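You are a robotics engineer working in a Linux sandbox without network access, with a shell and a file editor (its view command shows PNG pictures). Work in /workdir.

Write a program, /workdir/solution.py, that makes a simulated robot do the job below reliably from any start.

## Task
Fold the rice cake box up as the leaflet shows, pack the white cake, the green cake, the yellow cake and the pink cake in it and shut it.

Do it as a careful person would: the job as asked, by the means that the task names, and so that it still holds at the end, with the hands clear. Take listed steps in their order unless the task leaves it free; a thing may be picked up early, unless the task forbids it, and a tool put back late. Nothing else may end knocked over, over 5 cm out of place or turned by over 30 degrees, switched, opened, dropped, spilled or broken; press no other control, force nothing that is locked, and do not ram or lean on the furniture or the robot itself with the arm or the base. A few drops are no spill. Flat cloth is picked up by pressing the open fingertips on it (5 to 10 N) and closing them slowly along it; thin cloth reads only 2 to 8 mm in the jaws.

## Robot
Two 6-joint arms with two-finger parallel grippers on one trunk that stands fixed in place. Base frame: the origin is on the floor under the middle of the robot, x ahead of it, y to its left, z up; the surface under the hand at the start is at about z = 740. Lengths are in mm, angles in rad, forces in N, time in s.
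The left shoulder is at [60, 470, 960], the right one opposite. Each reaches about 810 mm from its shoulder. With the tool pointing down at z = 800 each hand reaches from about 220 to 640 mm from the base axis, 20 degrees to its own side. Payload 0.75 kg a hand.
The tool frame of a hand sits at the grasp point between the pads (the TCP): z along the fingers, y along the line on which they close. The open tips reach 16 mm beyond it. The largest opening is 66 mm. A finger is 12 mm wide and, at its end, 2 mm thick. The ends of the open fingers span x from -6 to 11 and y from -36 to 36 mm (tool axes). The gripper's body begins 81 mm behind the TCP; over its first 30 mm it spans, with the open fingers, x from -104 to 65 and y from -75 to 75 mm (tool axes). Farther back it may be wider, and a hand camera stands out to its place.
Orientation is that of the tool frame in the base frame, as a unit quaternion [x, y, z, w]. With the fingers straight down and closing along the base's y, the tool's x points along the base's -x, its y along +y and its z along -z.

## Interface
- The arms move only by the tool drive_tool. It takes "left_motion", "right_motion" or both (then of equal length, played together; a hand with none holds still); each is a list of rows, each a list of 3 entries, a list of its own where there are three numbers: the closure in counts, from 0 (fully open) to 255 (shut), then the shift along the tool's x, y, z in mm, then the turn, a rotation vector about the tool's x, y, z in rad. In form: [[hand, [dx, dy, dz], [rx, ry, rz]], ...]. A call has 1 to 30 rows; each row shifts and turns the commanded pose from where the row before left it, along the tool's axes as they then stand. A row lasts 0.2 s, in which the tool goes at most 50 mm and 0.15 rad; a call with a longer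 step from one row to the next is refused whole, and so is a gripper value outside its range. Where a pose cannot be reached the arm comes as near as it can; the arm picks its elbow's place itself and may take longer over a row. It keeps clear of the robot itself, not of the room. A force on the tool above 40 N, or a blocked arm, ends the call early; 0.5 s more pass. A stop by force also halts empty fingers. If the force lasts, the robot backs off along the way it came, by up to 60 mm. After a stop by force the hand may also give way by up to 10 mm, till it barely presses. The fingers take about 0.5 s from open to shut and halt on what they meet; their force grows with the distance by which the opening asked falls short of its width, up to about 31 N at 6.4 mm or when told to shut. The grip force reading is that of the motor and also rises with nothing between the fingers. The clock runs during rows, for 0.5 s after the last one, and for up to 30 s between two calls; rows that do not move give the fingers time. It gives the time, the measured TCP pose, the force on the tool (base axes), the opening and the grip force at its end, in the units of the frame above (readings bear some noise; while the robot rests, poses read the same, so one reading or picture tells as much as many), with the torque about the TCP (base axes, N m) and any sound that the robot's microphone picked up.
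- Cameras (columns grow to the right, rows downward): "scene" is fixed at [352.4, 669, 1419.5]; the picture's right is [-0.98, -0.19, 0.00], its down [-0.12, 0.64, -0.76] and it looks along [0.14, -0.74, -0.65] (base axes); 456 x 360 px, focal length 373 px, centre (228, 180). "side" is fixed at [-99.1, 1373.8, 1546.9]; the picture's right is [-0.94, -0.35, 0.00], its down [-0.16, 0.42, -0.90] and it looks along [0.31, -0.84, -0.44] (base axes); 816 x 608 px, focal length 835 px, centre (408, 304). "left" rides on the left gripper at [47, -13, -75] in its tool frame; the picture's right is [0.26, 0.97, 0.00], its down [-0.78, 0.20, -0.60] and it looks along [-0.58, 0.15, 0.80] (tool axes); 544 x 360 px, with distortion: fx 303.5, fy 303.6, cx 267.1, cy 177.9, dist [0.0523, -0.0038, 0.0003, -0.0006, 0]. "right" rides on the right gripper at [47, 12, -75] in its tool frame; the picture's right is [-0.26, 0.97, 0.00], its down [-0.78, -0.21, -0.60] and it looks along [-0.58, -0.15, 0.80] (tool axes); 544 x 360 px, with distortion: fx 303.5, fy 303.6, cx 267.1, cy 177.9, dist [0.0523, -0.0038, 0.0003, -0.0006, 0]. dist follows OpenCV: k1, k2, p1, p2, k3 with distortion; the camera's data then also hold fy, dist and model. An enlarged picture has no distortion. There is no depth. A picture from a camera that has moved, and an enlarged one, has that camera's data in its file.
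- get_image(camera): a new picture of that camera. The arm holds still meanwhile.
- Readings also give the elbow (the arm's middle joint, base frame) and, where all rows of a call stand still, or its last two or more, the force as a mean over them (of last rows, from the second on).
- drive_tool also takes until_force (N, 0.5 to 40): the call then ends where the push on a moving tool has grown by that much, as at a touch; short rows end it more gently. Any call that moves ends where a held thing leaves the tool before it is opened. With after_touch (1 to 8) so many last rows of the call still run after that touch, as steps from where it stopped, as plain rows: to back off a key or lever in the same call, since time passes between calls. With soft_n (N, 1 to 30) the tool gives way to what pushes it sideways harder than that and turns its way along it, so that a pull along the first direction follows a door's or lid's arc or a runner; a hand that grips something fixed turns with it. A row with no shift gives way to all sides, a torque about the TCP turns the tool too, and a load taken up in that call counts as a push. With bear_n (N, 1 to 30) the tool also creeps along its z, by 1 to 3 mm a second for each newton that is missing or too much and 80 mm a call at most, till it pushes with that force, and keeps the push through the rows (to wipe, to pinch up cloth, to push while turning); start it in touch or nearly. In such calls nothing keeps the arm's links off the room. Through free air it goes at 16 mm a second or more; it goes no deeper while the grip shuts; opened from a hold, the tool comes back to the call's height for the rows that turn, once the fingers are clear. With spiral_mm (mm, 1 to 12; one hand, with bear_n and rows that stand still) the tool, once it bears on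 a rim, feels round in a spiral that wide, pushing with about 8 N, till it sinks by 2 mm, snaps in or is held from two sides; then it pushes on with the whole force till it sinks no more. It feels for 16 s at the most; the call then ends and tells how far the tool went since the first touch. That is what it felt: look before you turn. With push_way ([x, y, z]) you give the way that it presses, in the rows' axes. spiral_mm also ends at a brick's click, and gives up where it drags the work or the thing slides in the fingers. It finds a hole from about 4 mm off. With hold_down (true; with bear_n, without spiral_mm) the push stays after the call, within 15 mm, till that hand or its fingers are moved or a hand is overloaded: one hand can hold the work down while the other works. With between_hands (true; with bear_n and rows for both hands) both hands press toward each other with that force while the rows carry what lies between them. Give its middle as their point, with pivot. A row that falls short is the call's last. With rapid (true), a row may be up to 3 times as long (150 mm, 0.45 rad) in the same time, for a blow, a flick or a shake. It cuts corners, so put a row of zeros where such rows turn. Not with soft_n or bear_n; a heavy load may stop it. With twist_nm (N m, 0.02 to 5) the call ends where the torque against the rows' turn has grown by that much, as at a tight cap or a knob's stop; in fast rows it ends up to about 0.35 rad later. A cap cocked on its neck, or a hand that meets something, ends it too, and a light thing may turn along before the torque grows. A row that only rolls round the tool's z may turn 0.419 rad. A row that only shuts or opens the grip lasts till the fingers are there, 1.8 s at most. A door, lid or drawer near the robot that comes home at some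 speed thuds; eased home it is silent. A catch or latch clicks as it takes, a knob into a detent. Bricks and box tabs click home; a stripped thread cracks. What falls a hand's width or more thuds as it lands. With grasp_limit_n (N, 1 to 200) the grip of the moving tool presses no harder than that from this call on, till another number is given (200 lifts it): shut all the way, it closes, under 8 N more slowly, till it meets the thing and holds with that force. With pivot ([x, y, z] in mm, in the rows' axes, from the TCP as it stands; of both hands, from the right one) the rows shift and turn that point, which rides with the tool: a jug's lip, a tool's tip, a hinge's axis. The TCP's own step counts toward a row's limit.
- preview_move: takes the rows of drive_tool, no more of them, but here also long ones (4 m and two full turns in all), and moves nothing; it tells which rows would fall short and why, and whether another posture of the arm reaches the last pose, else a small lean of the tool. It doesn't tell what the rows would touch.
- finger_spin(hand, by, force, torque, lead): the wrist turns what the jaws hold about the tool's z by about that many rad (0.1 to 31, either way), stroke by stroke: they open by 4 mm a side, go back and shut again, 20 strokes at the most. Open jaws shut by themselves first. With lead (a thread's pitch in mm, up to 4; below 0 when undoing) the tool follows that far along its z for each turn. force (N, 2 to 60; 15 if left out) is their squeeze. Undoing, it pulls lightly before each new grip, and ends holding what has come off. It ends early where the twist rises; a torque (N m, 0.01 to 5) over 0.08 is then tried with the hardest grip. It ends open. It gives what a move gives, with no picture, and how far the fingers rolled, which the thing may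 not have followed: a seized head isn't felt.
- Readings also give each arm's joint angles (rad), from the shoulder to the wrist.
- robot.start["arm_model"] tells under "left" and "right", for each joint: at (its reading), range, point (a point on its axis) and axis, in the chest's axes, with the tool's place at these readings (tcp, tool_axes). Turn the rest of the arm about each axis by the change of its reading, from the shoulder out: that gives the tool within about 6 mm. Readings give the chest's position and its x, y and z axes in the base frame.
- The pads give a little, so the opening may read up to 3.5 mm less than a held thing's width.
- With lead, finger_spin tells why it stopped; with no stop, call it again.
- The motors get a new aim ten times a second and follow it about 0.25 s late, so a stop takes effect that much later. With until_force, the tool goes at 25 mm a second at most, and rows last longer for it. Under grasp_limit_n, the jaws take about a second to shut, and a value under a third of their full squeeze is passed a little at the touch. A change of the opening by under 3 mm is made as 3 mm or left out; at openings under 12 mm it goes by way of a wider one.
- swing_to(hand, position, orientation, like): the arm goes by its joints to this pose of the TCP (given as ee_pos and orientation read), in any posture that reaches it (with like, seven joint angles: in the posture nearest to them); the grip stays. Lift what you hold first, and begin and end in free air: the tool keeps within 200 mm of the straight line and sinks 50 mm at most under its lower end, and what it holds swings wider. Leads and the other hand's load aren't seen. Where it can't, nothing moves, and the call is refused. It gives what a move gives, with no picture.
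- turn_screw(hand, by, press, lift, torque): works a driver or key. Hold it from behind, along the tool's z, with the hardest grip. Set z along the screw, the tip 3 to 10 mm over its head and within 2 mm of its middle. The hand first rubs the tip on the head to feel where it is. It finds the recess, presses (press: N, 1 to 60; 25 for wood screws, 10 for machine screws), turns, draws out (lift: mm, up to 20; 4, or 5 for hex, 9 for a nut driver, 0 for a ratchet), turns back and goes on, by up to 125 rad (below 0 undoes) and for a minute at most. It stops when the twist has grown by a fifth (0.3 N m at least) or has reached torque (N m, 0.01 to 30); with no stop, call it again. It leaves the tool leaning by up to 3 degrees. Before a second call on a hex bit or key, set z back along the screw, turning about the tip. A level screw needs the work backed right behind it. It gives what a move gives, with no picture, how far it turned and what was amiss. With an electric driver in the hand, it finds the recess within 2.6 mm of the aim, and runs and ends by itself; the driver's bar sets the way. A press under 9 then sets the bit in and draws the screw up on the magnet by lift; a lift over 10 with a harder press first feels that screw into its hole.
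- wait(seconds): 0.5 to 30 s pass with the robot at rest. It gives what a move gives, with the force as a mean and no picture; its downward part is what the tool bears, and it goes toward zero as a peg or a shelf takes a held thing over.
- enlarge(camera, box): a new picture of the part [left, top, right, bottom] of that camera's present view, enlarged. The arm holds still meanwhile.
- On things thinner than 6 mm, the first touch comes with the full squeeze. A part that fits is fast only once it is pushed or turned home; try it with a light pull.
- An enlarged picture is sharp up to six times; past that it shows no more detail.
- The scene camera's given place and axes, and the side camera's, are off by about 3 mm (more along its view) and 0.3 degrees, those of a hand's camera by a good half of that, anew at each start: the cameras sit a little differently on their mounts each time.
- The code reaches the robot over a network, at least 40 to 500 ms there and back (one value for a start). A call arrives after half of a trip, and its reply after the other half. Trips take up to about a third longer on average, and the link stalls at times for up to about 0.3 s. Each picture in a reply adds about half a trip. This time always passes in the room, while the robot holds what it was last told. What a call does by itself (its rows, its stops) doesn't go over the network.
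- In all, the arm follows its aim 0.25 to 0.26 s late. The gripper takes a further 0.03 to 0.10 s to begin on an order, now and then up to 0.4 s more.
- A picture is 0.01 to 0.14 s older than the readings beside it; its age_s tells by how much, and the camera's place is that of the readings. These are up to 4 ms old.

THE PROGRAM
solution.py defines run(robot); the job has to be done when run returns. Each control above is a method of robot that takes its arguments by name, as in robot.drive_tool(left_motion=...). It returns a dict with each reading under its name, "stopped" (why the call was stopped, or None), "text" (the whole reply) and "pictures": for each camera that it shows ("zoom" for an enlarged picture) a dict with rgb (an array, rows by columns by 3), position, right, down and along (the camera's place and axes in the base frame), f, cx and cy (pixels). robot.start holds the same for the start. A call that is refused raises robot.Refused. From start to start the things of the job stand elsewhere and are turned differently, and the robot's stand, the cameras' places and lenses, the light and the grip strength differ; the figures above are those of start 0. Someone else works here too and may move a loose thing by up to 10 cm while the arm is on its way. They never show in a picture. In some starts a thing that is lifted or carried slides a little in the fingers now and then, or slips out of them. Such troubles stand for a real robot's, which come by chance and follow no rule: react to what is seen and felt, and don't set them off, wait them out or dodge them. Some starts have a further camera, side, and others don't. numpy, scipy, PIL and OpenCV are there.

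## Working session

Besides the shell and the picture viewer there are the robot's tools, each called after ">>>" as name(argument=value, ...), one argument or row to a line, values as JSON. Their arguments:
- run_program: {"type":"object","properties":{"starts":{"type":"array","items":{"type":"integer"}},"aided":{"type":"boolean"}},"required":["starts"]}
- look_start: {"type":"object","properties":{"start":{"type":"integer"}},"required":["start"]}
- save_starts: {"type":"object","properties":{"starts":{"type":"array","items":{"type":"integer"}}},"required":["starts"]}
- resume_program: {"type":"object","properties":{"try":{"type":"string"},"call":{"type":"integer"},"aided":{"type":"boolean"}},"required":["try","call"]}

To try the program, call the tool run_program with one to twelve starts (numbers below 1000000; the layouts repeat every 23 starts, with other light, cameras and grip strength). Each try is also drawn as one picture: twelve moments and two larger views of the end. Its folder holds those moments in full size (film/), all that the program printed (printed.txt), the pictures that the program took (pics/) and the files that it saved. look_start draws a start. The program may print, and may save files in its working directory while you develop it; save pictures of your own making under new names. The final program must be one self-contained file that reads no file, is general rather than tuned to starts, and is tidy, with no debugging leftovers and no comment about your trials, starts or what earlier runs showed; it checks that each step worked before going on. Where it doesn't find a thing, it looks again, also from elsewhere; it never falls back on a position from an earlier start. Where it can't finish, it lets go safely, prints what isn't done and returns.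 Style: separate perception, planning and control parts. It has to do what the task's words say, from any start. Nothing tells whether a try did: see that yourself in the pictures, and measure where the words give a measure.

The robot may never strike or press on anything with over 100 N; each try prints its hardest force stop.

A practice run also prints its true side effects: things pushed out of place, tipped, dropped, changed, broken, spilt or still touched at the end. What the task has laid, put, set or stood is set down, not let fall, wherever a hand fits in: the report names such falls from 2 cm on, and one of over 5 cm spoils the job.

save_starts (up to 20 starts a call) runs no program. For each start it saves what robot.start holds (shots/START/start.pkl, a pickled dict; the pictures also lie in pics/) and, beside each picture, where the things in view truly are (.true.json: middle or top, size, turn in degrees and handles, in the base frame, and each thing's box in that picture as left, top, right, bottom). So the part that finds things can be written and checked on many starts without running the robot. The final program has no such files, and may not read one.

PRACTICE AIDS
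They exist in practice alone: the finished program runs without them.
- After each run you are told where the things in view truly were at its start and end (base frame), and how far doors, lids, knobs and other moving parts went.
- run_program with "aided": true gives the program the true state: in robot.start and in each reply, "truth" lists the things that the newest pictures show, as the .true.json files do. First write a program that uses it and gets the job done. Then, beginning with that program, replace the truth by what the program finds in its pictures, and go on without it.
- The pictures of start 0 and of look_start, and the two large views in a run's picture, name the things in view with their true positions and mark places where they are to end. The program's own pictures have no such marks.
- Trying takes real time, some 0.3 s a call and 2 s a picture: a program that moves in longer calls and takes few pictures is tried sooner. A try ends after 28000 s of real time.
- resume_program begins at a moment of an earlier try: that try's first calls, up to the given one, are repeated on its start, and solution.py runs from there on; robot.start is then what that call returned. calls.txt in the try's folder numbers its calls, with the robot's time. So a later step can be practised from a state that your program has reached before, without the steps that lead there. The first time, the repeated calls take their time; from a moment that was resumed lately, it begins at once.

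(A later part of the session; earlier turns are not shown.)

```bash
cd /workdir; cat src/p5_job.py
```

```text
# ======================================================================================
# The job
# ======================================================================================

class Workplace:
    """Both hands and all cameras at the table: looking, getting to the work, and making room for it."""

    LOOKOUTS = {"left": vec(290, 430, TABLE + 330), "right": vec(290, -260, TABLE + 330)}

    def __init__(self, robot):
        self.link = Link(robot)
        chest = np.array(robot.start["chest position"])
        self.tracker = Tracker({name: Arm(robot.start["arm_model"][name], chest) for name in HANDS})
        self.eyes, self.room = Eyes(self.link, self.tracker), Room()
        self.planner = Planner(self.tracker, self.room)
        self.hands = {name: Hand(name, self.link, self.tracker) for name in HANDS}
        self.agenda = []

    @property
    def angles(self):
        return self.tracker.angles

    def travel(self, hand, aim, T=np.eye(4), posture=Posture(1, 1), laden=False):
        """Takes the hand through free air to an aim in the frame T."""
        hand.frame, hand.flip = T, posture.flip
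        goal = hand.readings(aim, posture.bend)
        if goal[4] * hand.servo.q[4] < 0:
            self.pass_to(hand, self.aloft(hand, hand.servo.q), aim.gap, laden)
            hand.swing(self.aloft(hand, goal))
        self.pass_to(hand, goal, aim.gap, laden)

    def aloft(self, hand, q):
        """The same posture with the shoulder raised till the hand is well above the box."""
        q = q.copy()
        while self.tracker.tool(hand.name, q)[2, 3] < TABLE + 225:
            q[1] -= 0.03
        return q

    def pass_to(self, hand, q, gap, laden):
        tools = self.planner.passage(hand.name, hand.servo.q, q, laden)
        hand.go(*[hand.in_work(tool, gap) for tool in tools], step=45, spin=0.14, ramp=10, learn=0.6, laden=laden)

    def view(self, hand, eye, target):
        """Points the hand's camera from eye at target, unless it does so already."""
        aim, tool = viewpoint(self.eyes.mounts[hand.name], eye, target), hand.tool
        if np.linalg.norm(tool[:3, 3] - tool_of(aim)[:3, 3]) > 35 or np.linalg.norm(rotvec_of(aim.R.T @ tool[:3, :3])) > 0.25:
            self.travel(hand, aim)

    def park(self, *names):
        """Takes these hands out of the way, to where they watch the box."""
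        for name in names:
            self.view(self.hands[name], self.LOOKOUTS[name], edge_points(self.tracker.frames).mean(axis=0))

    def look(self, guesses=({},), cameras=HANDS):
        """Finds the box without moving the hands; tells whether that worked."""
        self.tracker.loosen(4, 1.5)
        pictures = self.eyes.pictures(cameras)
        if self.eyes.track(pictures, guesses):
            return True
        pictures += self.eyes.pictures([name for name in (*HANDS, *self.eyes.fixed) if name not in cameras], 450)
        place = place_of(self.tracker.box)
        return self.eyes.search(pictures, place, 140, place[2] + np.arange(-60, 61, 4), guesses)

    def see(self, guesses=({},), cameras=HANDS):
        """Finds the box, from elsewhere if need be."""
        if self.look(guesses, cameras):
            return
        for shift in (vec(0, 0, 0), vec(110, 0, 30)):
            for name, hand in self.hands.items():
                self.view(hand, self.LOOKOUTS[name] + shift, apply(self.tracker.box, 50 * U))
            if self.look(guesses):
                return
        raise Failure("the box cannot be found")

    def reach_for(self, plan, names):
        """Brings these hands to the start of the plan and looks; tells whether the box is as planned."""
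        self.park(*[name for name in HANDS if name not in names])
        for name in names:
            self.travel(self.hands[name], plan.way.keys[name][0], self.tracker.box, plan.postures[name])
        self.see(cameras=HANDS if len(names) == 1 else (*HANDS, "scene"))
        for name in names:
            hand, start = self.hands[name], plan.way.keys[name][0]
            hand.frame = self.tracker.box
            if np.linalg.norm(hand.aim.tip - start.tip) > 18 or np.linalg.norm(rotvec_of(start.R.T @ hand.aim.R)) > 0.15:
                return False
        return True

    def approach(self, task, names=None):
        """Gets to the start of a task; gives the plan, fitted to the panels as they were last seen."""
        for _ in range(4):
            plan = self.make_room(task)
            if self.reach_for(plan, names or list(plan.way.keys)):
                return plan._replace(way=task(self.angles)[plan.index])
        raise Failure("the box does not stay in its place")

    def make_room(self, task):
        """Moves the box if the task cannot be done where it is; gives the plan for the task."""
        for needed, fineness in ((Planner.ENOUGH, 1), (4.5, 2.5), (3, 1), (1.5, 2.5), (0, 2.5)):
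            ways = task(self.angles)
            plan = self.planner.choose(ways, self.tracker.box)
            if min(plan.margin, *self.planner.leeway(self.tracker.box[None])) >= needed:
                return plan
            route = self.planner.route([ways] + [later(TYPICAL) for later in self.agenda], fineness)
            while len(route) > 1:
                route = self.slide(route)
        plan = self.planner.choose(task(self.angles), self.tracker.box)
        if plan.margin < -5:
            raise Failure("there is no place within reach to work on the box")
        return plan

    def moves(self, route):
        return inverse(self.tracker.box) @ on_table(*route[1:].T)

    def slide(self, route):
        """Moves the box along as much of the route as one grip allows; gives the rest of the route."""
        for count in range(len(route), 1, -1):
            plan = self.planner.choose(Slide.ways(self.moves(route[:count]), self.angles), self.tracker.box)
            if plan.margin > (6 if count > 2 else -5):
                break
        else:
            raise Failure("the box is out of reach")
        name, = plan.way.keys
        if not self.reach_for(plan, [name]):
            return []
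        hand, way = self.hands[name], Slide(name, plan.way.wall, self.angles, self.moves(route[:count]))
        path = [aim._replace(gap=0.0 if way.wall else OPEN) for aim in way.keys[name][2:-1]]
        if way.wall:
            hand.pinch(way.way_in)
            hold = inverse(hand.tool) @ self.tracker.box
            hand.go(*path[1:], step=15, spin=0.08, hold=1)
        else:
            hand.go(way.way_in[1], learn=0.8)
            hand.go(path[0], step=4)
            hold = inverse(hand.tool) @ self.tracker.box
            hand.drag(path)
        self.tracker.assume_place(place_of(hand.tool @ hold), 6, 4)
        hand.go(hand.in_work(hand.tool, hand.servo.gap))
        hand.release(distance=80 - hand.aim.tip[2])
        self.see()
        astray = np.abs(place_of(inverse(on_table(*route[count - 1])) @ self.tracker.box)) > (20, 20, 10)
        return [] if astray.any() else route[count - 1:]

    def free_hands(self):
        """After a stop: opens the hands and draws them back."""
        for hand in self.hands.values():
            if hand.tool[2, 3] < TABLE + 220:
                with suppress(Stopped):
                    hand.release(min(OPEN, hand.gap + 14), 20)
                    hand.go(shifted(backed(hand.aim, 25), 35 * UP))


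class Job(Workplace):
    """The steps of the job. Each does its work again until the cameras show it done."""

    def __init__(self, robot):
        super().__init__(robot)
        self.cakes, self.packed, self.stops = {}, {}, 0

    def steps(self):
        """What is to be done, each with its method and the task that needs room."""
        def panel(name, **rests):
            return f"raising the {name}", partial(self.raise_panel, name, **rests), partial(Straddle.ways, name)

        def start(spot, enough):
            return f"prying up the {spot}", partial(self.start_panel, spot, enough), partial(Straddle.ways, spot)

        ears = [f"{side} {end} ear" for end in ("front", "back") for side in HANDS]
        return [
            ("finding the blank", self.survey, None),
            *[step for side in HANDS for step in (start(f"{side} back ear", 12), start(f"{side} back ear's root", 6),
                                                  panel(f"{side} side", wanted=81, enough=72, fold=160))],
            *[(f"folding in the {name}", partial(self.fold_ear, name), partial(EarRoll.ways, name)) for name in ears],
            ("raising the front wall", self.curl_front, FrontCurl.ways),
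            ("locking the inner wall", self.lock_front, FrontTuck.ways),
            ("lifting the lid off the table", partial(self.crease_back, 63, 3), TipBack.ways),
            *[panel(f"{side} wing", wanted=86, enough=82, fold=169) for side in HANDS],
            panel("flap", wanted=60, enough=52, fold=135),
            ("creasing the back wall", partial(self.crease_back, 97, 20), TipBack.ways),
            *[(f"packing the {name} cake", partial(self.pack, name), partial(self.placings, name, slot))
              for name, slot in zip(CAKES, SLOTS)],
            ("shutting the lid", self.shut, Closing.ways),
        ]

    def persist(self, attempt, done, tries, guesses=lambda: ({},)):
        """Makes attempts until done() holds; tells whether it does in the end."""
        self.stops = 0
        for count in range(tries):
            if done():
                return True
            try:
                attempt(count)
            except Stopped:
                self.stops += 1
                self.free_hands()
                self.tracker.loosen(10, 5)
                self.see(guesses())
        return done()

    # ---- finding things ----------------------------------------------------------------

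    def survey(self):
        """Finds the blank, the arms' errors, the cakes and the obstacles."""
        eyes, everywhere = self.eyes, (vec(400, 100), 270, np.arange(-180, 180, 5))
        pictures = list(eyes.fixed.values())
        if not eyes.search(pictures, *everywhere):
            for name, hand in self.hands.items():
                self.view(hand, self.LOOKOUTS[name], vec(400, 100, TABLE))
            if not eyes.search([eyes.picture(name) for name in (*HANDS, *eyes.fixed)], *everywhere):
                raise Failure("the blank cannot be found")
        self.park(*HANDS)
        for name, hand in self.hands.items():
            for aim in [None] + self.planner.tour(name, eyes.mounts[name], hand.servo.q, 4):
                if aim:
                    with suppress(Stopped):
                        self.travel(hand, aim)
                views = eyes.pictures([name, "scene"])
                pictures.append(views[0])
                if not eyes.track(views):
                    self.see()
            self.park(name)
        pictures += self.survey_cakes(pictures)
        self.room.carve(eyes.views(pictures), self.tracker.frames, list(self.cakes.values()))

    def survey_cakes(self, pictures):
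        """Notes where the cakes are; gives the further pictures that this took."""
        def on_board(x, y):
            return TABLE + BOARD_THICKNESS

        finds = [self.eyes.find_cake(name, pictures, vec(430, 0), 450, on_board) for name in ("yellow", "green")]
        centre = np.mean([cake[:2] for cake in finds if cake] or [(430, -200)], axis=0)
        closer = [self.view_from_above(centre, turned) for turned in (-35, 35)]
        finds = {name: self.eyes.find_cake(name, closer, centre, 200, on_board) for name in CAKES}
        self.cakes = {name: cake for name, cake in finds.items() if cake}
        return closer

    def view_from_above(self, place, turned=0.0):
        """A picture of this place by the right hand's camera."""
        aim = self.planner.view_from_above("right", self.eyes.mounts["right"], vec(*place[:2], TABLE), turned)
        self.travel(self.hands["right"], aim)
        return self.eyes.picture("right")

    def in_box_frame(self, x, y):
        return apply(inverse(self.tracker.box), (x, y, TABLE))[:2]

    def inside(self, x, y):
        return np.all(np.abs(self.in_box_frame(x, y)) < (75, 80))

    def floor_at(self, x, y):
        return TABLE + (CARD if self.inside(x, y) else BOARD_THICKNESS if self.room.raised(x, y) else 0)

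    def find_cake(self, name):
        """Looks for the cake where it was last seen, then farther and from elsewhere."""
        last = vec(*self.cakes[name][:2]) if name in self.cakes else vec(430, -150)
        cake = self.eyes.find_cake(name, [self.view_from_above(last)], last, 140, self.floor_at)
        for place in (last, self.tracker.box[:2, 3], vec(400, -250)):
            if cake is None:
                pictures = [self.view_from_above(place, 30), *map(self.eyes.picture, ("left", *self.eyes.fixed))]
                cake = self.eyes.find_cake(name, pictures, place, 330, self.floor_at)
        if cake is None:
            raise Failure(f"the {name} cake cannot be found")
        self.cakes[name] = cake

    # ---- folding -----------------------------------------------------------------------

    def rests(self, name, *rests):
        """Guesses at a panel's angle; a side that has been folded far may have bent its ears."""
        ears = {ear: (min(self.angles[ear], 0), 14) for ear in HINGES if PANELS[ear].parent == name}
        return [{name: (rest, 7), **(ears if rest > 60 else {})} for rest in rests]

    def stroke(self, spot, fold=0.0):
        """Pries the panel up at this spot if it lies on the table, else folds it as far as that."""
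        way = self.approach(partial(Straddle.ways, spot)).way
        stroke = Stroke(self.hands[next(iter(way.keys))], way, 4.0 * self.stops)
        stroke.seat()
        rest = max(way.angle, spring_back(stroke.fold(fold) if fold and not way.flat else stroke.pry()))
        stroke.leave()
        self.tracker.loosen(8, 3)
        halfway = [(rest + way.angle) / 2] if rest > way.angle + 25 else []
        self.see(self.rests(way.crease.panel, rest, *halfway, way.angle))

    def start_panel(self, spot, enough):
        name = CREASES[spot].panel
        self.persist(lambda count: self.stroke(spot), lambda: self.angles[name] >= enough, 4,
                     lambda: self.rests(name, self.angles[name], 20))

    def raise_panel(self, name, wanted, enough, fold):
        """Folds a side, a wing or the flap beyond upright till it rests at the wanted angle."""
        def attempt(count):
            self.stroke(name, fold)

        def guesses():
            return self.rests(name, self.angles[name], 25, 50, 75)

        self.persist(attempt, lambda: self.angles[name] >= enough, 9, guesses)
        self.persist(attempt, lambda: not enough <= self.angles[name] < wanted, 2, guesses)
        if self.angles[name] < enough:
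            raise Failure(f"the {name} does not stay up")

    def fold_ear(self, name):
        def attempt(count):
            way = self.approach(partial(EarRoll.ways, name)).way
            hand = self.hands[next(iter(way.keys))]
            hand.pinch([way.aim(way.angle, 36.0, 28), way.aim(way.angle, 36.0)])
            fold = min(160 + 3 * count, 166)
            hand.go(*map(way.aim, np.linspace(way.angle, fold, 22)[1:]), spin=0.149, hold=1)
            hand.go(*map(way.aim, np.linspace(fold, 92, 9)[1:]), spin=0.149)
            hand.release(30.0, 48)
            self.tracker.loosen(15, 8)
            self.see([{name: (angle, 8)} for angle in (80, 55, way.angle)])

        def guesses():
            return [{name: (angle, 10)} for angle in (self.angles[name], 25, 55, 80)]

        if not self.persist(attempt, lambda: self.angles[name] >= 77, 4, guesses) and self.angles[name] < 70:
            raise Failure(f"the {name} does not stay in")

    def work_on_front(self, task, work, guesses):
        """Holds the box in the left hand while the right does its work."""
        left, right = self.hands.values()
        plan, wall = self.approach(task, ["left"]), self.angles["left side"]
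        left.pinch(plan.way.way_in)
        left.go(plan.way.hold(0))
        self.tracker.assume_angle("left side", 90, 2)
        self.travel(right, plan.way.keys["right"][0], left.frame, plan.postures["right"])
        self.look(cameras=("right", "scene"))
        right.frame = self.tracker.box
        work(plan.way)
        left.release()
        self.tracker.assume_angle("left side", max(wall, 84), 4)
        self.park(*HANDS)
        self.see(guesses(), (*HANDS, "scene"))

    @staticmethod
    def front_rests(*names):
        """Guesses at the front panels' angles. Once they are home, they hold the sides and front ears square."""
        def guess(spread, *angles):
            return {hinge: (angle, spread) for hinge, angle in zip(("front", "top", "inner"), angles)}

        square = {hinge: (89.5, 1) for hinge in HINGES if hinge.endswith(("side", "front ear"))}
        rests = {"flat": guess(5, 3, 0, 0), "raised": guess(7, 25, 3, 2), "curled": guess(8, 50, 38, 6),
                 "loose": guess(9, 54, 55, 33), "home": {**guess(3, 90, 80, 99), **square}}
        return [rests[name] for name in names]

    def curl_front(self):
        """Rolls the front wall up, and the panels on it over, till the inner wall stays upright or beyond."""
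        left, right = self.hands.values()

        def curl(way):
            left.go(way.hold(way.tilt), spin=0.05, hold=1)
            right.go(*way.hooking, step=10, learn=0.5)
            left.go(way.hold(0), spin=0.04, hold=1)
            right.go(*way.curling, step=9)
            right.go(*way.leaving, step=20)

        guesses = partial(self.front_rests, "curled", "loose", "raised", "flat")
        if not self.persist(lambda count: self.work_on_front(FrontCurl.ways, curl, guesses),
                            lambda: front_edge(self.angles)[0] > -130, 4, guesses):
            raise Failure("the front wall does not stay up")

    def lock_front(self):
        """Tucks the inner wall in over the ears, and clicks its tabs into their slots."""
        right, clicks = self.hands["right"], self.link.clicks

        def tuck(way):
            right.go(*way.entering[:2], learn=0.8)
            right.go(*way.entering[2:], step=10)
            right.go(*[way.tucking(*stage) for stage in ((195, 17, 3), (210, 12, 6), (220, 8, 6))], step=5, hold=1)
            right.go(*[way.tucking(*stage) for stage in ((230, 4, 5), (240, 0, 5), (248, 0, 4))], step=4, hold=1)
            right.ask(0.0)
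            right.go(way.clamp(0, 2), hold=1, grasp_limit_n=FULL_SQUEEZE)
            for lean, press in ((-3, 6), (-5, 9), (-7, 10)):
                right.go(way.clamp(8), spin=0.05, hold=1)
                right.go(way.clamp(lean, press), spin=0.05, hold=1)
                if clicked():
                    break
            right.release(40.0, 70)

        def clicked():
            return self.link.clicks >= clicks + 2

        def guesses():
            return self.front_rests("home") if clicked() else self.front_rests("home", "loose", "curled")

        self.persist(lambda count: self.work_on_front(FrontTuck.ways, tuck, guesses),
                     lambda: clicked() and front_is_up(self.angles), 5, guesses)
        if not front_is_up(self.angles):
            raise Failure("the inner wall does not click in")

    def crease_back(self, tip, enough):
        """Tips the box back by this angle or more, till the back wall rests at an angle that is enough."""
        def guesses():
            return [{"back": (back, 6), "lid": (1, 3)} for back in (1.5 * enough, 0.3 * enough, 2.4 * enough)]

        def attempt(count):
            way = self.approach(TipBack.ways).way
            hand, angles = self.hands[next(iter(way.keys))], np.linspace(0, min(tip + 8 * count, 97), 15)
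            hand.pinch(way.way_in)
            hand.go(*[way.aim(angle, 4) for angle in angles[1:]], hold=2)
            hand.go(*[way.aim(angle, angle / 25) for angle in angles[-2::-1]], spin=0.149, hold=1)
            hand.release()
            self.tracker.loosen(8, 3)
            self.see(guesses())

        if not self.persist(attempt, lambda: self.angles["back"] >= enough, 4, guesses):
            raise Failure("the back wall does not take a crease")

    # ---- packing -----------------------------------------------------------------------

    def pack(self, name):
        def attempt(count):
            self.park("left")
            self.see()
            self.find_cake(name)
            if self.note_packed(name, 12 + 3 * count):
                return
            picks = self.picks(name)
            if not picks:
                if not self.note_packed(name, np.inf):
                    raise Failure(f"the {name} cake is out of reach")
                return
            slot = free_slot(list(self.packed.values()))
            way = self.make_room(partial(Place.ways, slot, picks)).way
            self.park(*[hand for hand in HANDS if hand != way.pick.hand])
            if self.pick_up(name, way.pick):
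                self.set_down(name, way)
                self.note_packed(name, 12)

        if not self.persist(attempt, lambda: name in self.packed, 7):
            raise Failure(f"the {name} cake does not get into the box")
        self.room.measure(self.loose_cakes())

    def loose_cakes(self, but=None):
        return [cake for name, cake in self.cakes.items() if name != but and name not in self.packed]

    def note_packed(self, name, astray):
        """Counts the cake as packed if it lies in the box, no farther than this from an empty slot."""
        place = self.in_box_frame(*self.cakes[name][:2])
        slot, taken = nearest_slot(place), map(nearest_slot, self.packed.values())
        near = np.abs(place - SLOTS[slot]).max() < astray and (slot not in taken or np.isinf(astray))
        if near and self.inside(*self.cakes[name][:2]):
            self.packed[name] = place
        return name in self.packed

    def placings(self, name, slot, angles):
        """The ways to set the cake into the slot, as far as can be told in advance."""
        picks = self.picks(name) if name in self.cakes else []
        return Place.ways(slot, picks or [Pick("right", 0, 13)], angles)

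    def picks(self, name):
        """The good ways to take the cake, one for each hand and each lean of it."""
        others = [Cake(*apply(self.tracker.box, (*place, 0))[:2], 0, TABLE, 1) for place in self.packed.values()]
        self.room.measure(self.loose_cakes(but=name) + others, face_points(self.tracker.frames))
        plans = [self.planner.choose([Pick(hand, yaw, pitch) for yaw in (0, 90, 180, 270)], self.cakes[name].frame)
                 for hand in HANDS for pitch in Pick.PITCHES]
        self.room.measure(self.loose_cakes())
        needed = np.clip(max(plan.margin for plan in plans) - 2, -7, Planner.ENOUGH)
        return [plan.way for plan in plans if plan.margin >= needed]

    def pick_up(self, name, way):
        """Takes the cake after a close look at it; tells whether the hand has got it."""
        hand, cake = self.hands[way.hand], self.cakes[name]
        over, grip, lifted = way.keys[way.hand]
        self.travel(hand, over, cake.frame)
        seen = self.eyes.find_cake(name, [self.eyes.picture(way.hand)], cake, 40, self.floor_at)
        if seen is None or np.hypot(seen.x - cake.x, seen.y - cake.y) > 20:
            return False
        self.cakes[name] = seen._replace(yaw=cake.yaw + (seen.yaw - cake.yaw + 45) % 90 - 45)
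        hand.frame = self.cakes[name].frame
        hand.go(backed(grip, 32), learn=0.8)
        hand.go(grip, step=12, learn=0.6)
        hand.grip(0.0, 8, grasp_limit_n=3)
        if not CAKE_SIZE[0] - 6 < hand.gap < CAKE_SIZE[0] + 6:
            hand.release(OPEN, 70)
            return False
        hand.go(lifted._replace(gap=0.0), step=20, laden=True)
        return True

    def set_down(self, name, way):
        """Sets the held cake into its slot, or back where it was if the slot is no longer within reach."""
        hand, home = self.hands[way.pick.hand], self.cakes[name].frame
        for _ in range(3):
            self.travel(hand, way.aim(66), self.tracker.box, laden=True)
            if not self.look() or self.planner.choose([way], self.tracker.box).margin < -5:
                break
            hand.frame = self.tracker.box
            if np.linalg.norm(hand.aim.tip - way.aim(66).tip) < 12:
                hand.go(way.aim(52), way.aim(40), step=15, learn=0.8, laden=True)
                hand.go(way.aim(12), step=10, learn=0.6, laden=True)
                hand.lay_down(way.aim(1))
                self.look()
                slot = apply(self.tracker.box, (*way.slot, 0))
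                self.cakes[name] = self.eyes.find_cake(name, self.eyes.pictures(HANDS), slot, 40, self.floor_at) \
                    or self.cakes[name]
                return
        self.travel(hand, way.pick.keys[hand.name][2]._replace(gap=0.0), home, laden=True)
        hand.lay_down(way.pick.grip._replace(gap=0.0))

    # ---- shutting ----------------------------------------------------------------------

    def shut(self):
        left, right = self.hands.values()

        def guesses():
            stages = (88, 93, 88, 3), (75, 70, 75, 7), (62, 45, 72, 8), (55, 20, 72, 8), (35, 5, 72, 8)
            return [dict(zip(("back", "lid", "flap"), ((a, spread) for a in angles))) for *angles, spread in stages]

        def attempt(count):
            way = self.approach(Closing.ways).way
            drive({left: [way.behind], right: [way.tucker((-98, 38))]}, learn=0.8)
            right.go(way.tucker((-87, 36)), step=10, learn=0.5)
            left.go(*way.raising(), way.on_lid(70, 22, 44), step=16)
            left.go(*[way.on_lid(*stage) for stage in ((82, 26, 44), (90, 32, 45), (91, 45, 48))], step=8)
            left.go(way.on_lid(91, 55, 52), way.on_lid(91, 62, 53), step=6, hold=1)
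            self.tracker.assume_angle("back", 90, 2)
            self.tracker.assume_angle("lid", 60, 5)
            if self.look(cameras=(*HANDS, "scene")):
                left.frame = right.frame = self.tracker.box
            self.tuck_flap(way, self.angles["back"] + self.angles["lid"] - 90, self.angles["flap"])
            self.park(*HANDS)
            self.see(guesses(), (*HANDS, "scene"))

        if not self.persist(attempt, lambda: self.angles["back"] > 82 and self.angles["back"] + self.angles["lid"] > 175,
                            3, guesses):
            raise Failure("the lid does not stay shut")

    def tuck_flap(self, way, lid, flap):
        left, right = self.hands.values()

        def on_flap(*stage):
            return way.tucker(way.flap_point(*stage))

        touch = way.flap_point(lid, flap, 25)
        right.go(*map(way.tucker, ((-98, 50), touch + (-30, 0), touch + (-8, 6))), step=15, learn=0.6)
        right.go(*[on_flap(lid + 4 * k, flap + (110 - flap) * k, 25) for k in (0, 0.5, 1)], step=6, hold=1)
        drive({left: [way.on_lid(90, 70, 52), way.on_lid(90, 78, 50)],
               right: [on_flap(72, 108, 24), on_flap(79, 103, 17)]}, step=5, hold=1)
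        drive({left: [way.on_lid(90, 82, 50, 1), way.on_lid(90, 84, 50, 1)],
               right: [way.tucker((-85, 66)), way.tucker((-100, 75))]}, step=5, hold=1)
        right.go(way.tucker((-80, 100)), way.tucker((-50, 85)), step=15, learn=0.6)
        right.go(way.tucker((-50, 55), 2), step=6, hold=1)
        left.go(*way.away(), step=15)
        right.go(way.tucker((-55, 80)), way.tucker((-120, 150)), step=15)


def run(robot):
    job = Job(robot)
    steps = job.steps()
    for number, (_, step, _) in enumerate(steps):
        job.agenda = [task for _, _, task in steps[number:] if task]
        try:
            step()
        except (Failure, Stopped, robot.Refused) as trouble:
            job.free_hands()
            print(f"Given up: {trouble}. Not done: {', '.join(what for what, _, _ in steps[number:])}.")
            return
    print("The box is folded, packed and shut.")
```

```bash
cd /workdir; cat src/p3_planning.py
```

```text
# ======================================================================================
# Planning: the ways to work the box, in its own frame
# ======================================================================================

Aim = namedtuple("Aim", "tip R gap load", defaults=(OPEN, np.zeros(6)))
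Aim.__doc__ = "The middle between the fingertips, the tool's axes, the opening asked and the wrench to exert."


def pressing(force, at=np.zeros(3)):
    """The wrench of a downward force that acts this far from the middle between the fingertips."""
    return np.r_[-force * UP, np.cross(at, -force * UP)]


def carried(aim, T):
    R = T[:3, :3]
    return Aim(apply(T, aim.tip), R @ aim.R, aim.gap, np.r_[R @ aim.load[:3], R @ aim.load[3:]])


def shifted(aim, shift):
    return aim._replace(tip=aim.tip + shift)


def backed(aim, distance):
    return shifted(aim, -distance * aim.R[:, 2])


def flipped(R, flip):
    return R * vec(flip, flip, 1)


def aim_of(tool):
    return Aim(apply(tool, TIP), tool[:3, :3])


def tool_of(aim, flip=1):
    return frame(flipped(aim.R, flip), aim.tip - aim.R @ TIP)


def ray(angle):
    """A direction in the u-z plane, counted from the front upwards."""
    return vec(-cosd(angle), sind(angle))


class Crease:
    """A spot on a panel's crease, the way from there to the panel's edge, and how far that is."""

    def __init__(self, panel, u, v, out, width):
        self.panel, self.hinge, self.out, self.width = panel, vec(u, v, CARD / 2), out, width

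    def lift(self, angles):
        """How far the spot has risen with the panels that bear it."""
        parent = panel_frames(np.eye(4), angles)[NAMES.index(PANELS[self.panel].parent)]
        return max(0.0, apply(parent, self.hinge)[2] - CARD / 2)

    def ray(self, angle):
        return cosd(angle) * self.out + sind(angle) * UP

    def tool(self, lean):
        return axes(-self.ray(90 + lean), self.ray(lean))

    def pinch(self, angle, radius, gap):
        return Aim(self.hinge + radius * self.ray(angle), self.tool(angle - 90), gap)

    def way_in(self, angle):
        """Over the standing panel, close to its edge, and round it."""
        return [self.pinch(angle, radius, 42.0) for radius in (82, 59, 26)]


def creases():
    spots = {"front": Crease("front", -78.3, 10, -U, 49.3), "flap": Crease("flap", 283.5, 0, U, 40.8)}
    for sign, word in ((1, "left"), (-1, "right")):
        side, ear, wing = word + " side", word + " back ear", word + " wing"
        spots[side] = Crease(side, 5, sign * 86.5, sign * V, 49.3)
        spots[ear] = Crease(ear, 78.2, sign * 108, U, 56.3)
        spots[ear + "'s root"] = Crease(side, 94, sign * 86.5, sign * V, 47.5)
        spots[wing] = Crease(wing, 221, sign * 82, sign * V, 41.6)
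    return spots


CREASES = creases()


class Way:
    """One way of doing a task. keys holds some aims of each hand that it uses, from its approach on.

    It suits the box's headings within these bounds, and its work no nearer to the shoulder than this.
    sweep holds points that the card passes through meanwhile. Of two ways, that of less effort is liked.
    """

    flips = bends = (1, -1)
    headings, nearest, effort = (-np.inf, np.inf), 0.0, 0.0
    keys, sweep = {}, np.zeros((0, 3))


class Straddle(Way):
    """One finger stands on the card beside a crease while the other raises the panel by its edge.

    A fingertip barely holds on an edge that lies on the table. That will do for an ear, whose raised
    edge then gives a hold on its side. The panels of a floating lid are hooked from below instead.
    """

    SPLAY, HOOK = 4.5, 14.0
    nearest = 300.0

    @classmethod
    def ways(cls, spot, angles):
        crease = CREASES[spot]
        return [cls(hand, crease, angles[crease.panel], crease.lift(angles)) for hand in HANDS]

    def __init__(self, hand, crease, angle, lift):
        self.crease, self.angle, self.lift, width = crease, angle, lift, crease.width
        self.hooked = angle < 12 and lift > 5 and PANELS[crease.panel].parent == "lid"
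        self.flat = angle < 9 and not self.hooked
        angle = self.HOOK if self.hooked else angle
        self.depth = min(16, 60 - width) if self.flat else min(width + 2, 61 - width * cosd(angle))
        self.span = self.depth + width * cosd(angle) - 7 * self.hooked
        self.edge = max(width * sind(angle), 4)
        self.level = -3.1 if angle < 30 else 0.0
        self.wide = np.clip(self.depth - 10, 0, 10) * crease.out
        if crease.panel.endswith("side"):
            self.sweep = np.array([(u, crease.hinge[1], width) for u in (-138, 134)])
        stages = ((-self.HOOK if self.hooked else -4, 66), (12, 58), (25, 45), (38, 30))
        self.keys = {hand: [self.over(lift + max(62, self.edge + 28))] + [self.aim(*stage, OPEN) for stage in stages]}

    def aim(self, lean, span, gap, press=0.0, share=1.0):
        """The hand leaning about its standing finger, which takes the press as far as share says."""
        half = span / 2 * self.crease.ray(lean)
        stand = self.crease.hinge - self.depth * self.crease.out + (CARD / 2 + 2.6 * sind(max(lean, 0))) * UP
        return Aim(stand + half, self.crease.tool(lean), gap, pressing(press, -(0.4 if lean < 0 else share) * half))

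    def over(self, height):
        return shifted(self.aim(self.level, OPEN, OPEN), height * UP + self.wide)

    def hook(self, lean, span, height=1.0):
        """The hand leaning outward, with its outer fingertip this high above the table."""
        return shifted(self.aim(-lean, span, span), (height + span * sind(lean) - CARD) * UP - 2 * self.crease.out)

    def limit(self, lean):
        """The fold at which the panel's edge meets the standing finger."""
        face = lean + self.SPLAY
        sine = (self.depth * cosd(face) - CARD / 2 * sind(face) - 1.2) / self.crease.width
        return 90 + face + np.degrees(np.arcsin(np.clip(sine, -1, 1)))

    def gap_at(self, fold, lean):
        return (self.depth * sind(fold) + CARD / 2 * (1 + cosd(fold))) / sind(fold - lean)

    def fold_at(self, gap, lean):
        out, up = gap * cosd(lean) - self.depth, CARD / 2 + gap * sind(lean)
        by_tip = np.degrees(np.arctan2(up, out) + np.arcsin(min(1, CARD / 2 / np.hypot(out, up))))
        if by_tip > 90 + lean + self.SPLAY:
            return min(by_tip, self.limit(lean))
        cosine = (gap - self.depth * cosd(lean)) / self.crease.width
        return lean + self.SPLAY + np.degrees(np.arccos(np.clip(cosine, -1, 1)))


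def front_is_up(angles):
    """Whether the inner wall stands upright inside the front wall."""
    return angles["front"] > 80 and angles["front"] + angles["top"] + angles["inner"] > 255


def spring_back(fold):
    """Where a panel comes to rest after this fold."""
    return max(0.0, 0.61 * (fold - 17))


class EarRoll(Way):
    """The hand pinches an ear from above and rolls it round its crease."""

    @classmethod
    def ways(cls, name, angles):
        return [cls(hand, name, angles) for hand in HANDS]

    def __init__(self, hand, name, angles):
        ear, side = PANELS[name], 1 if name.startswith("left") else -1
        wall = panel_frames(np.eye(4), angles)[NAMES.index(ear.parent)]
        self.hinge = apply(wall, ear.pivot + side * 116.5 * V)
        self.up, self.out, self.inward = side * wall[:3, 1], np.sign(ear.pivot[0]) * wall[:3, 0], wall[:3, 2]
        self.angle = angles[name]
        self.keys = {hand: [self.aim(self.angle, 36.0, 48)] + [self.aim(a) for a in np.linspace(self.angle, 165, 5)]}

    def aim(self, angle, gap=0.0, height=0.0):
        along, across = (cosd(a) * self.out + sind(a) * self.inward for a in (angle, angle + 90))
        return Aim(self.hinge + 45 * along + height * self.up, axes(-self.up, across), gap)


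def front_edge(angles, tilt=0.0):
    """The free edge of the three front panels in the u-z plane, with the front of the box tilted up."""
    tilted = about(turn(V, tilt), vec(81.5, 0, 0))
    return apply(panel_frames(tilted, angles)[NAMES.index("inner")], (-187.5, 0, CARD / 2))[::2]


class FrontWork(Way):
    """The left hand holds the box by its left wall while the right works on the three front panels."""

    flips, headings = (1,), (10, 55)
    WALL = CREASES["left side"]
    FOOT, TOP, INNER = vec(-81.8, 1.5), vec(-81.8, 50.5), vec(-74.7, 50.5)

    @classmethod
    def ways(cls, angles):
        return [cls(angles)]

    def hold(self, tilt):
        """The left hand's aim with the front of the box raised by this angle."""
        return carried(self.WALL.pinch(90, 26, 0.0), about(turn(V, tilt), vec(81.5, 0, 0)))

    @staticmethod
    def jaws(point, lean, gap, finger, pitch, v):
        """The right hand with the tip of its front (-1) or back (+1) finger at this point of the u-z plane."""
        across = vec(cosd(lean), 0, sind(lean))
        along = vec(sind(lean), 0, -cosd(lean)) * cosd(pitch) + V * sind(pitch)
        tip = vec(point[0], v, point[1] + 5.5 * sind(pitch))
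        return Aim(tip - finger * gap / 2 * across, axes(along, -across), gap)


class FrontCurl(FrontWork):
    """The front finger slips under the panels' edge while the box is tilted, and goes round their creases."""

    SAG, HOOK = 7.0, 33.0
    sweep = np.array([(u, v, z) for u, z in ((-181, 50), (-172, 85)) for v in (-82, 82)], float)

    def __init__(self, angles):
        self.way_in = self.WALL.way_in(angles["left side"])
        self.tilt = np.clip((80 - front_edge(angles)[1]) / 4, 0, 20)
        edge = front_edge({**angles, "front": angles["front"] - self.SAG * self.tilt / 20}, self.tilt)
        slope = np.clip(angles["front"] + angles["top"] + angles["inner"] + self.tilt, 54, 90)
        points = [edge + 14 * ray(slope - 90) + along * ray(slope) for along in (22, -12, -38)]
        self.hooking = [self.lifter(point, self.HOOK, OPEN) for point in points]
        self.curling = self.round_creases(np.degrees(np.arctan2(points[-1][1], self.FOOT[0] - points[-1][0])) + 6)
        self.leaving = [self.lifter(point) for point in ((-48, 64), (-58, 76), (-76, 86), (-100, 96), (-110, 125))]
        self.keys = {"left": self.way_in + [self.hold(0), self.hold(self.tilt)],
                     "right": self.hooking + self.curling[::-4] + self.leaving[4:]}

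    def lifter(self, point, lean=24.0, gap=46.0):
        return self.jaws(point, lean, gap, -1, np.interp(point[0], (-150, -50), (17, 38)), -65)

    def round_creases(self, beyond):
        """The path round the three creases, one after the other, from this angle on."""
        rising = [(38, 86, 31, 62), (50, 83, 28, 56), (60, 80, 26, 50), (70, 77), (78, 77), (86, 77), (94, 77)]
        over = [(120, 31, 0), (135, 33, 1), (150, 36, 2), (165, 38, 4), (178, 38, 6)]
        return ([self.lifter(self.FOOT + r * ray(a), *hand) for a, r, *hand in rising if a > beyond]
                + [self.lifter(self.TOP + r * ray(a))._replace(load=pressing(press)) for a, r, press in over])


class FrontTuck(FrontWork):
    """The back finger pushes the curled panels over and down; then the jaws clamp the double wall."""

    def __init__(self, angles):
        self.way_in = self.WALL.way_in(angles["left side"])
        stages = (((-145, 118), 22, 26), ((-145, 72), 22, 26), ((-110, 74), 23, 42), ((-82, 77), 25, 54),
                  ((-58, 75), 25, 60), ((-44, 64), 25, 62))
        self.entering = [self.tucker(*stage) for stage in stages] + [self.tucking(180, 22, 0, slack=7)]
        self.keys = {"left": self.way_in + [self.hold(0)],
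                     "right": [*self.entering[:3], self.entering[4], self.clamp(0), backed(self.clamp(-2), 70)]}

    def tucker(self, point, lean, gap, press=0.0):
        return self.jaws(point + vec(3, 0), lean, gap, 1, 21, -45)._replace(load=pressing(press))

    def tucking(self, angle, lean, press, slack=2):
        """The back finger on the inner wall at this angle, the front finger just outside the front wall."""
        point = self.INNER + 39 * ray(angle) + CARD / 2 * ray(angle - 90)
        return self.tucker(point, lean, (point[0] + 83.3 + slack) / cosd(lean), press)

    def clamp(self, lean, press=0.0):
        return self.tucker((-70, 15), lean, 13.0, press)._replace(gap=0.0)


class TipBack(Way):
    """A hand takes the front wall and tips the empty box onto its back, which creases the back wall."""

    WALL = CREASES["front"]

    @classmethod
    def ways(cls, angles):
        return [cls(hand) for hand in HANDS]

    def __init__(self, hand):
        self.way_in = self.WALL.way_in(90)
        self.keys = {hand: self.way_in + [self.aim(angle) for angle in (25, 50, 75, 97)]}

    def aim(self, angle, press=0.0):
        tipped = about(turn(V, max(angle - 92, 0)), vec(130.7, 0, 0)) @ about(turn(V, min(angle, 92)), vec(81.5, 0, 1.5))
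        return carried(self.WALL.pinch(90, 26, 0.0), tipped)._replace(load=pressing(press))


class Slide(Way):
    """A hand moves the box along a route: by a wall, or else by pressing the base, which does not turn it."""

    @staticmethod
    def walls(angles):
        if front_is_up(angles):
            return ["front"]
        return [wall for wall in ("left side", "right side") if angles[wall] >= 70]

    @classmethod
    def ways(cls, moves, angles):
        return [cls(hand, wall, angles, moves) for hand in HANDS for wall in cls.walls(angles) or [None]]

    def __init__(self, hand, wall, angles, moves):
        self.wall, on_base = wall, Aim(vec(10, 0, CARD), axes(-UP, V))
        self.way_in = CREASES[wall].way_in(angles[wall]) if wall else [shifted(on_base, z * UP) for z in (80, 12, 0)]
        self.keys = {hand: self.way_in + [carried(self.way_in[-1], move) for move in moves]
                     + [carried(self.way_in[0], moves[-1])]}


GRIP_HEIGHT = 13.0
SLOTS = np.array([(38, 34.5), (-24, 34.5), (38, -34.5), (-24, -34.5)])


def nearest_slot(place):
    return int(np.linalg.norm(SLOTS - place, axis=1).argmin())


def free_slot(taken):
    """The next slot that is empty, moved away from any of the cakes at these places that crowds it."""
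    slot = np.delete(SLOTS, [nearest_slot(place) for place in taken], axis=0)[0]
    for place in taken:
        apart, wanted = slot - place, SLOTS[0] - SLOTS[3]
        axis = int(np.argmax(np.abs(apart) / wanted))
        slot[axis] += np.sign(apart[axis]) * max(0, wanted[axis] - 2 - abs(apart[axis]))
    return np.clip(slot, (-33, -45), (45, 45))


def cake_grip(centre, yaw, pitch):
    """Open jaws round a cake whose underside has this middle, leaning forward by pitch."""
    ahead = vec(cosd(yaw), sind(yaw), 0)
    return Aim(centre + GRIP_HEIGHT * UP, axes(ahead * sind(pitch) - UP * cosd(pitch), np.cross(UP, ahead)))


class Pick(Way):
    """A hand takes a cake by two opposite faces; the aims are in the cake's frame."""

    flips = bends = (1,)
    PITCHES = 6, 13, 20, 27, 34, 41

    def __init__(self, hand, yaw, pitch):
        self.hand, self.pitch, self.grip = hand, pitch, cake_grip(np.zeros(3), yaw, pitch)
        self.keys = {hand: [backed(self.grip, 70), self.grip, shifted(self.grip, 50 * UP)]}


class Place(Way):
    """The hand that has picked a cake sets it into its slot, leaning no more than the front wall allows."""

    flips = bends = (1,)

    @classmethod
    def ways(cls, slot, picks, angles):
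        """The ways that lean about as much as one of these picks, so that the cake comes down nearly level."""
        ways = []
        for hand, pitch in itertools.product(HANDS, (13, 20, 27, 33)):
            alike = [pick for pick in picks if pick.hand == hand and abs(pick.pitch - pitch) <= 14]
            if alike:
                ways.append(cls(slot, pitch, min(alike, key=lambda pick: abs(pick.pitch - pitch))))
        return ways

    def __init__(self, slot, pitch, pick):
        self.slot, self.pitch, self.pick = slot, pitch, pick
        self.effort = abs(pitch - 20) / 4 + abs(pitch - pick.pitch) / 2
        self.keys = {pick.hand: [self.aim(66), self.aim(0)]}

    def aim(self, height):
        return cake_grip(vec(*self.slot, CARD + height), 0, self.pitch)._replace(gap=0.0)


class Closing(Way):
    """The left hand folds the lid forward from behind; the right stops the box, then tucks the flap in."""

    flips, headings = (1,), (45, 75)
    PITCH = 50.0

    @classmethod
    def ways(cls, angles):
        return [cls(angles["back"], angles["lid"])]

    def __init__(self, back, lid):
        self.back, self.lid = back, lid
        start = self.corner(back, lid)
        self.over, self.behind = self.pusher(start + vec(40, 90)), self.pusher(start + vec(28, 0))
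        self.keys = {
            "left": [self.over, self.behind, self.raising()[-2], self.on_lid(70, 22, 44), self.on_lid(90, 84, 50),
                     self.away()[-1]],
            "right": [self.tucker(point) for point in ((-110, 100), (-87, 36), (-80, 125), (-50, 55), (-120, 150))],
        }

    @staticmethod
    def lid_point(back, lid, radius, off=CARD / 2):
        """The point of the lid's outer face at this distance from its crease, in the u-z plane."""
        turned = 180 - back - lid
        return vec(81.5, CARD / 2) + 49.2 * ray(180 - back) + radius * ray(turned) + off * ray(turned + 90)

    def flap_point(self, lid, flap, radius):
        turned = 90 - lid - flap
        return self.lid_point(90, lid, 152.8, 0) + radius * ray(turned) + CARD / 2 * ray(turned + 90)

    def corner(self, back, lid=0.0):
        """Where the upper finger's tip is while the finger's back bears the lid's far crease."""
        return self.lid_point(back, lid, 152.8) - 28 * ray(180 - self.PITCH - 24)

    def pusher(self, point, press=0.0):
        """The open left hand with the tip of its upper finger at this point of the u-z plane."""
        across = vec(-sind(self.PITCH), 0, cosd(self.PITCH))
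        along = vec(-cosd(self.PITCH), 0, -sind(self.PITCH)) * cosd(25) - V * sind(25)
        return Aim(vec(point[0], 0, point[1]) - OPEN / 2 * across, axes(along, -across), OPEN, pressing(press))

    @staticmethod
    def tucker(point, press=0.0):
        return Aim(vec(point[0], 0, point[1]), axes(vec(cosd(30), 0, -sind(30)), V), OPEN, pressing(press))

    def on_lid(self, back, lid, radius, press=0.0):
        return self.pusher(self.lid_point(back, lid, radius), press)

    def raising(self):
        stages = np.linspace((self.back, self.lid), (75, 0), 5)
        return [self.pusher(self.corner(*stage)) for stage in stages] + [self.on_lid(68, 22, 120)]

    def away(self):
        return [self.pusher(self.lid_point(90, 84, 50) + shift) for shift in ((25, 25), (100, 120))]


# ======================================================================================
# Planning: postures, room to work in, and free moves
# ======================================================================================

Posture = namedtuple("Posture", "flip bend")
Plan = namedtuple("Plan", "margin index way postures")
TYPICAL = {**dict.fromkeys(HINGES, 0.0), "left side": 80, "right side": 80, "left wing": 60, "right wing": 60,
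           "flap": 25, "back": 8}
FINGERTIP_BALLS = np.array([(0, y, 12, 4) for y in (-34, 0, 34)], float)
CAKE_BALLS = np.array([(x, y, 14, 16) for x in (-12, 12) for y in (-12, 12)], float)


def viewpoint(mount, eye, target):
    """The aim at which a hand's camera is at eye and looks at target."""
    along = unit(target - eye)
    right = unit(np.cross(along, UP))
    return aim_of(frame(np.column_stack([right, np.cross(along, right), along]), eye) @ inverse(mount))


def ball_centres(tcp, R, balls):
    return tcp[..., None, :] + balls[:, :3] @ np.swapaxes(R, -1, -2)


class Planner:
    """Judges aims by their margin: the least of the reach, joint travel and clearance to spare."""

    ENOUGH, COMFORT, AMPLE = 6.0, 10.0, 22.0
    GRID, HEADINGS = vec(14, 14, 6), (-30, 85)

    def __init__(self, tracker, room):
        self.tracker, self.room = tracker, room

    def reach(self, hand, aims, frames, posture):
        """The margin of these aims in each of the frames, and the joint angles in degrees."""
        arm, R = self.tracker.arms[hand], frames[:, None, :3, :3]
        tools = np.array([tool_of(aim, posture.flip) for aim in aims])
        tcp, R = (R @ tools[:, :3, 3:])[..., 0] + frames[:, None, :3, 3], R @ tools[:, :3, :3]
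        q, spare, forearm = arm.solve(tcp, R, posture.bend)
        q = np.degrees(np.unwrap(wrap(q - self.tracker.state[Tracker.OFFSET[hand]]), axis=1))
        low, high = np.degrees(arm.limits.T)
        travel = (np.minimum(q - low, high - q) - vec(4, 2, 4, 6, 5, 6)) * vec(2, 3, 2, 2, 2, 2)
        margin = np.minimum.reduce([travel.min(axis=2), 2 * (spare - 3), 2 * (np.abs(q[..., 4]) - 11)]).min(axis=1)
        near = margin > -10
        balls = ball_centres(tcp[near], R[near], HAND_BALLS)
        clear = self.room.clearance(balls) - HAND_BALLS[:, 3]
        clear[..., 4:] = np.minimum(clear[..., 4:], balls[..., 4:, 2] - TABLE - HAND_BALLS[4:, 3])
        clear = np.minimum(clear, np.linalg.norm(balls[..., :2] - arm.shoulder[:2], axis=-1) - 135)
        clear = np.minimum(clear.min(axis=2), self.room.clearance(forearm[near]) - 40).min(axis=1, initial=self.AMPLE)
        margin[near] = np.minimum(margin[near], clear)
        return margin, q

    def suits(self, way, frames):
        """The margin to the way's own bounds, to the card striking something and to the wrists crossing."""
        heading = np.degrees(np.arctan2(frames[:, 1, 0], frames[:, 0, 0]))
        spare = [2 * (heading - way.headings[0]), 2 * (way.headings[1] - heading)]
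        spare += [self.room.clearance(frames[:, :3, :3] @ point + frames[:, :3, 3]) - 12 for point in way.sweep]
        for hand, aims in way.keys.items():
            work = frames[:, :2, :3] @ aims[1].tip + frames[:, :2, 3]
            spare.append((np.linalg.norm(work - self.tracker.arms[hand].shoulder[:2], axis=1) - way.nearest) / 2)
        if len(way.keys) == 2:
            left, right = ([backed(aim, 216).tip for aim in way.keys[hand]] @ frames[:, 1, :3].T for hand in HANDS)
            spare.append(left.min(axis=0) - right.max(axis=0) - 37)
        return np.min(spare, axis=0) + self.ENOUGH

    def leeway(self, frames):
        """The margin of the box itself, as it is now folded, to the things round it."""
        outline = edge_points(panel_frames(np.eye(4), self.tracker.angles))[::4]
        points = outline @ np.swapaxes(frames[:, :3, :3], 1, 2) + frames[:, None, :3, 3]
        return self.room.clearance(points).min(axis=1) - 8

    def margins(self, ways, frames):
        """The margin of the best way in each of the frames."""
        def best(way, hand, part):
            return np.max([self.reach(hand, way.keys[hand], part, Posture(flip, bend))[0]
                           for flip in way.flips for bend in way.bends], axis=0)

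        return np.concatenate([
            np.max([np.min([best(way, hand, part) for hand in way.keys] + [self.suits(way, part)], axis=0)
                    for way in ways], axis=0)
            for part in np.array_split(frames, len(frames) // 2000 + 1)])

    def choose(self, ways, T):
        """The best of the ways in this frame, with a posture for each of its hands."""
        plans = []
        for index, way in enumerate(ways):
            margin, strain, postures = self.suits(way, T[None])[0], way.effort, {}
            for hand, aims in way.keys.items():
                options = []
                for posture in itertools.starmap(Posture, itertools.product(way.flips, way.bends)):
                    spare, q = self.reach(hand, aims, T[None], posture)
                    cost = np.abs(q[0]).mean(axis=0) @ vec(0, 0, 0, 0.02, 0, 0.01) + 4 * (posture.bend < 0)
                    options.append((spare[0] - cost, spare[0], cost, posture))
                _, spare, cost, postures[hand] = max(options)
                margin, strain = min(margin, spare), strain + cost
            plans.append((margin - strain, Plan(margin, index, way, postures)))
        return max(plans, key=lambda plan: plan[0])[1]

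    def free_places(self, fineness):
        """A grid of places round the present one, the steps that it takes to slide the box to each, and its leeway."""
        here = place_of(self.tracker.box)
        places = here + self.GRID / fineness * (np.moveaxis(np.indices((47, 47, 51)), 0, -1) - (23, 23, 25))
        shoulders = np.array([arm.shoulder[:2] for arm in self.tracker.arms.values()])
        stretch = np.linalg.norm(places[..., None, :2] - shoulders, axis=-1).min(axis=-1)
        balance = places[..., 0] + np.minimum(0, 80 * cosd(places[..., 2]))
        start = 23, 23, 25
        free = (stretch <= max(560, stretch[start])) & (balance >= min(250, balance[start]))
        low, high = self.HEADINGS if Slide.walls(self.tracker.angles) else (here[2], here[2])
        free &= (places[..., 2] >= min(low, here[2])) & (places[..., 2] <= max(high, here[2]))
        leeway = np.zeros(free.shape)
        for k in range(free.shape[2]):
            leeway[:, :, k][free[:, :, k]] = self.leeway(on_table(*places[:, :, k][free[:, :, k]].T))
        free &= leeway >= min(4, leeway[start] - 1)
        steps, front = np.full(free.shape, np.inf), np.zeros(free.shape, bool)
        front[start] = True
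        for count in itertools.count():
            steps[front] = count
            front = ndimage.maximum_filter(front, 3) & free & np.isinf(steps)
            if not front.any():
                return places, steps, leeway

    def route(self, agenda, fineness):
        """Places to slide the box through, to where the first task and as many as may be of the next can be done."""
        places, steps, leeway = self.free_places(fineness)
        cells = np.argwhere(np.isfinite(steps))
        frames, leeway = on_table(*places[tuple(cells.T)].T), leeway[tuple(cells.T)]
        score, open_to = -0.6 / fineness * steps[tuple(cells.T)], np.arange(len(cells))
        for count, ways in enumerate(agenda):
            margin = np.minimum(self.margins(ways, frames[open_to]), leeway[open_to])
            good = margin >= (self.COMFORT if count else min(self.COMFORT, margin.max() - 2))
            open_to = open_to[good]
            score[open_to] += (8 + np.minimum(margin[good], 18)) * 0.85 ** count if count else 1000 + 2 * margin[good]
            if not good.any():
                break
        goal, start = cells[score.argmax()], np.argwhere(steps == 0)[0]
        path, length = [goal], int(steps[tuple(goal)])
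        for count in range(length - 1, -1, -1):
            options = np.argwhere(steps == count)
            options = options[np.abs(options - path[-1]).max(axis=1) <= 1]
            path.append(options[np.linalg.norm(options - start - (goal - start) * count / length, axis=1).argmin()])
        route = places[tuple(np.array(path[::-1]).T)]
        route[1:-1] = (route[:-2] + route[1:-1] + route[2:]) / 3
        return route

    def passage(self, hand, start, goal, laden):
        """Tool frames from one set of joint readings to another, raised over whatever lies between."""
        count = int(np.abs(goal - start).max() / 0.08) + 2
        tools = np.array([self.tracker.tool(hand, q) for q in np.linspace(start, goal, count)])
        balls = np.vstack([HAND_BALLS, CAKE_BALLS if laden else FINGERTIP_BALLS])
        lifts = np.arange(0, 200, 6.0)
        points = ball_centres(tools[:, :3, 3], tools[:, :3, :3], balls) + lifts[:, None, None, None] * UP
        box = cKDTree(face_points(self.tracker.frames)).query(points, distance_upper_bound=60)[0]
        clear = (np.minimum.reduce([box, self.room.clearance(points), points[..., 2] - TABLE]) - balls[:, 3]).min(axis=2)
        blocked = clear < np.minimum(12, clear.max(axis=0) - 1)
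        raised = tools.copy()
        raised[:, 2, 3] += ndimage.maximum_filter1d(((lifts + 6)[:, None] * blocked).max(axis=0), 3)
        return [*raised, tools[-1]]

    def view(self, hand, mount, target, azimuth, elevation, distance):
        """The aim that shows the target to the hand's camera from there, its margin and its joint angles."""
        ahead = turn(UP, azimuth) @ unit((target - self.tracker.arms[hand].shoulder) * vec(1, 1, 0))
        aim = viewpoint(mount, target + distance * (sind(elevation) * UP - cosd(elevation) * ahead), target)
        margin, q = self.reach(hand, [aim], np.eye(4)[None], Posture(1, 1))
        return aim, margin[0], np.radians(q[0, 0])

    def view_from_above(self, hand, mount, target, azimuth):
        """The aim for a steep view of the target, from as near to this side as the arm allows."""
        options = []
        for aside, elevation in itertools.product(range(-30, 31, 15), range(35, 86, 10)):
            aim, margin, _ = self.view(hand, mount, target, azimuth + aside, elevation, 290 / sind(elevation))
            options.append((min(margin, 18) - abs(aside) / 6 - abs(elevation - 65) / 5, aim))
        return max(options, key=lambda option: option[0])[1]

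    def tour(self, hand, mount, start, count):
        """High views of the blank from postures that differ as much as may be."""
        side, views = 1 if hand == "left" else -1, []
        for u, *where in itertools.product((-80, 50, 180), range(-60, 61, 30), (42, 60, 78), (290, 370)):
            aim, margin, q = self.view(hand, mount, apply(self.tracker.box, u * U), *where)
            x, y, z = aim.tip
            if margin > 14 and z > TABLE + 150 and 260 < x < 480 and side * (y - 90) > -90 and y < 430:
                views.append((q, aim))
        postures, chosen = [start], []
        while views and len(chosen) < count:
            novelty = [min(np.linalg.norm((q - seen) * vec(2, 2, 2, 1, 1, 0.6)) for seen in postures) for q, _ in views]
            q, aim = views.pop(int(np.argmax(novelty)))
            postures.append(q)
            chosen.append(aim)
        return chosen
```

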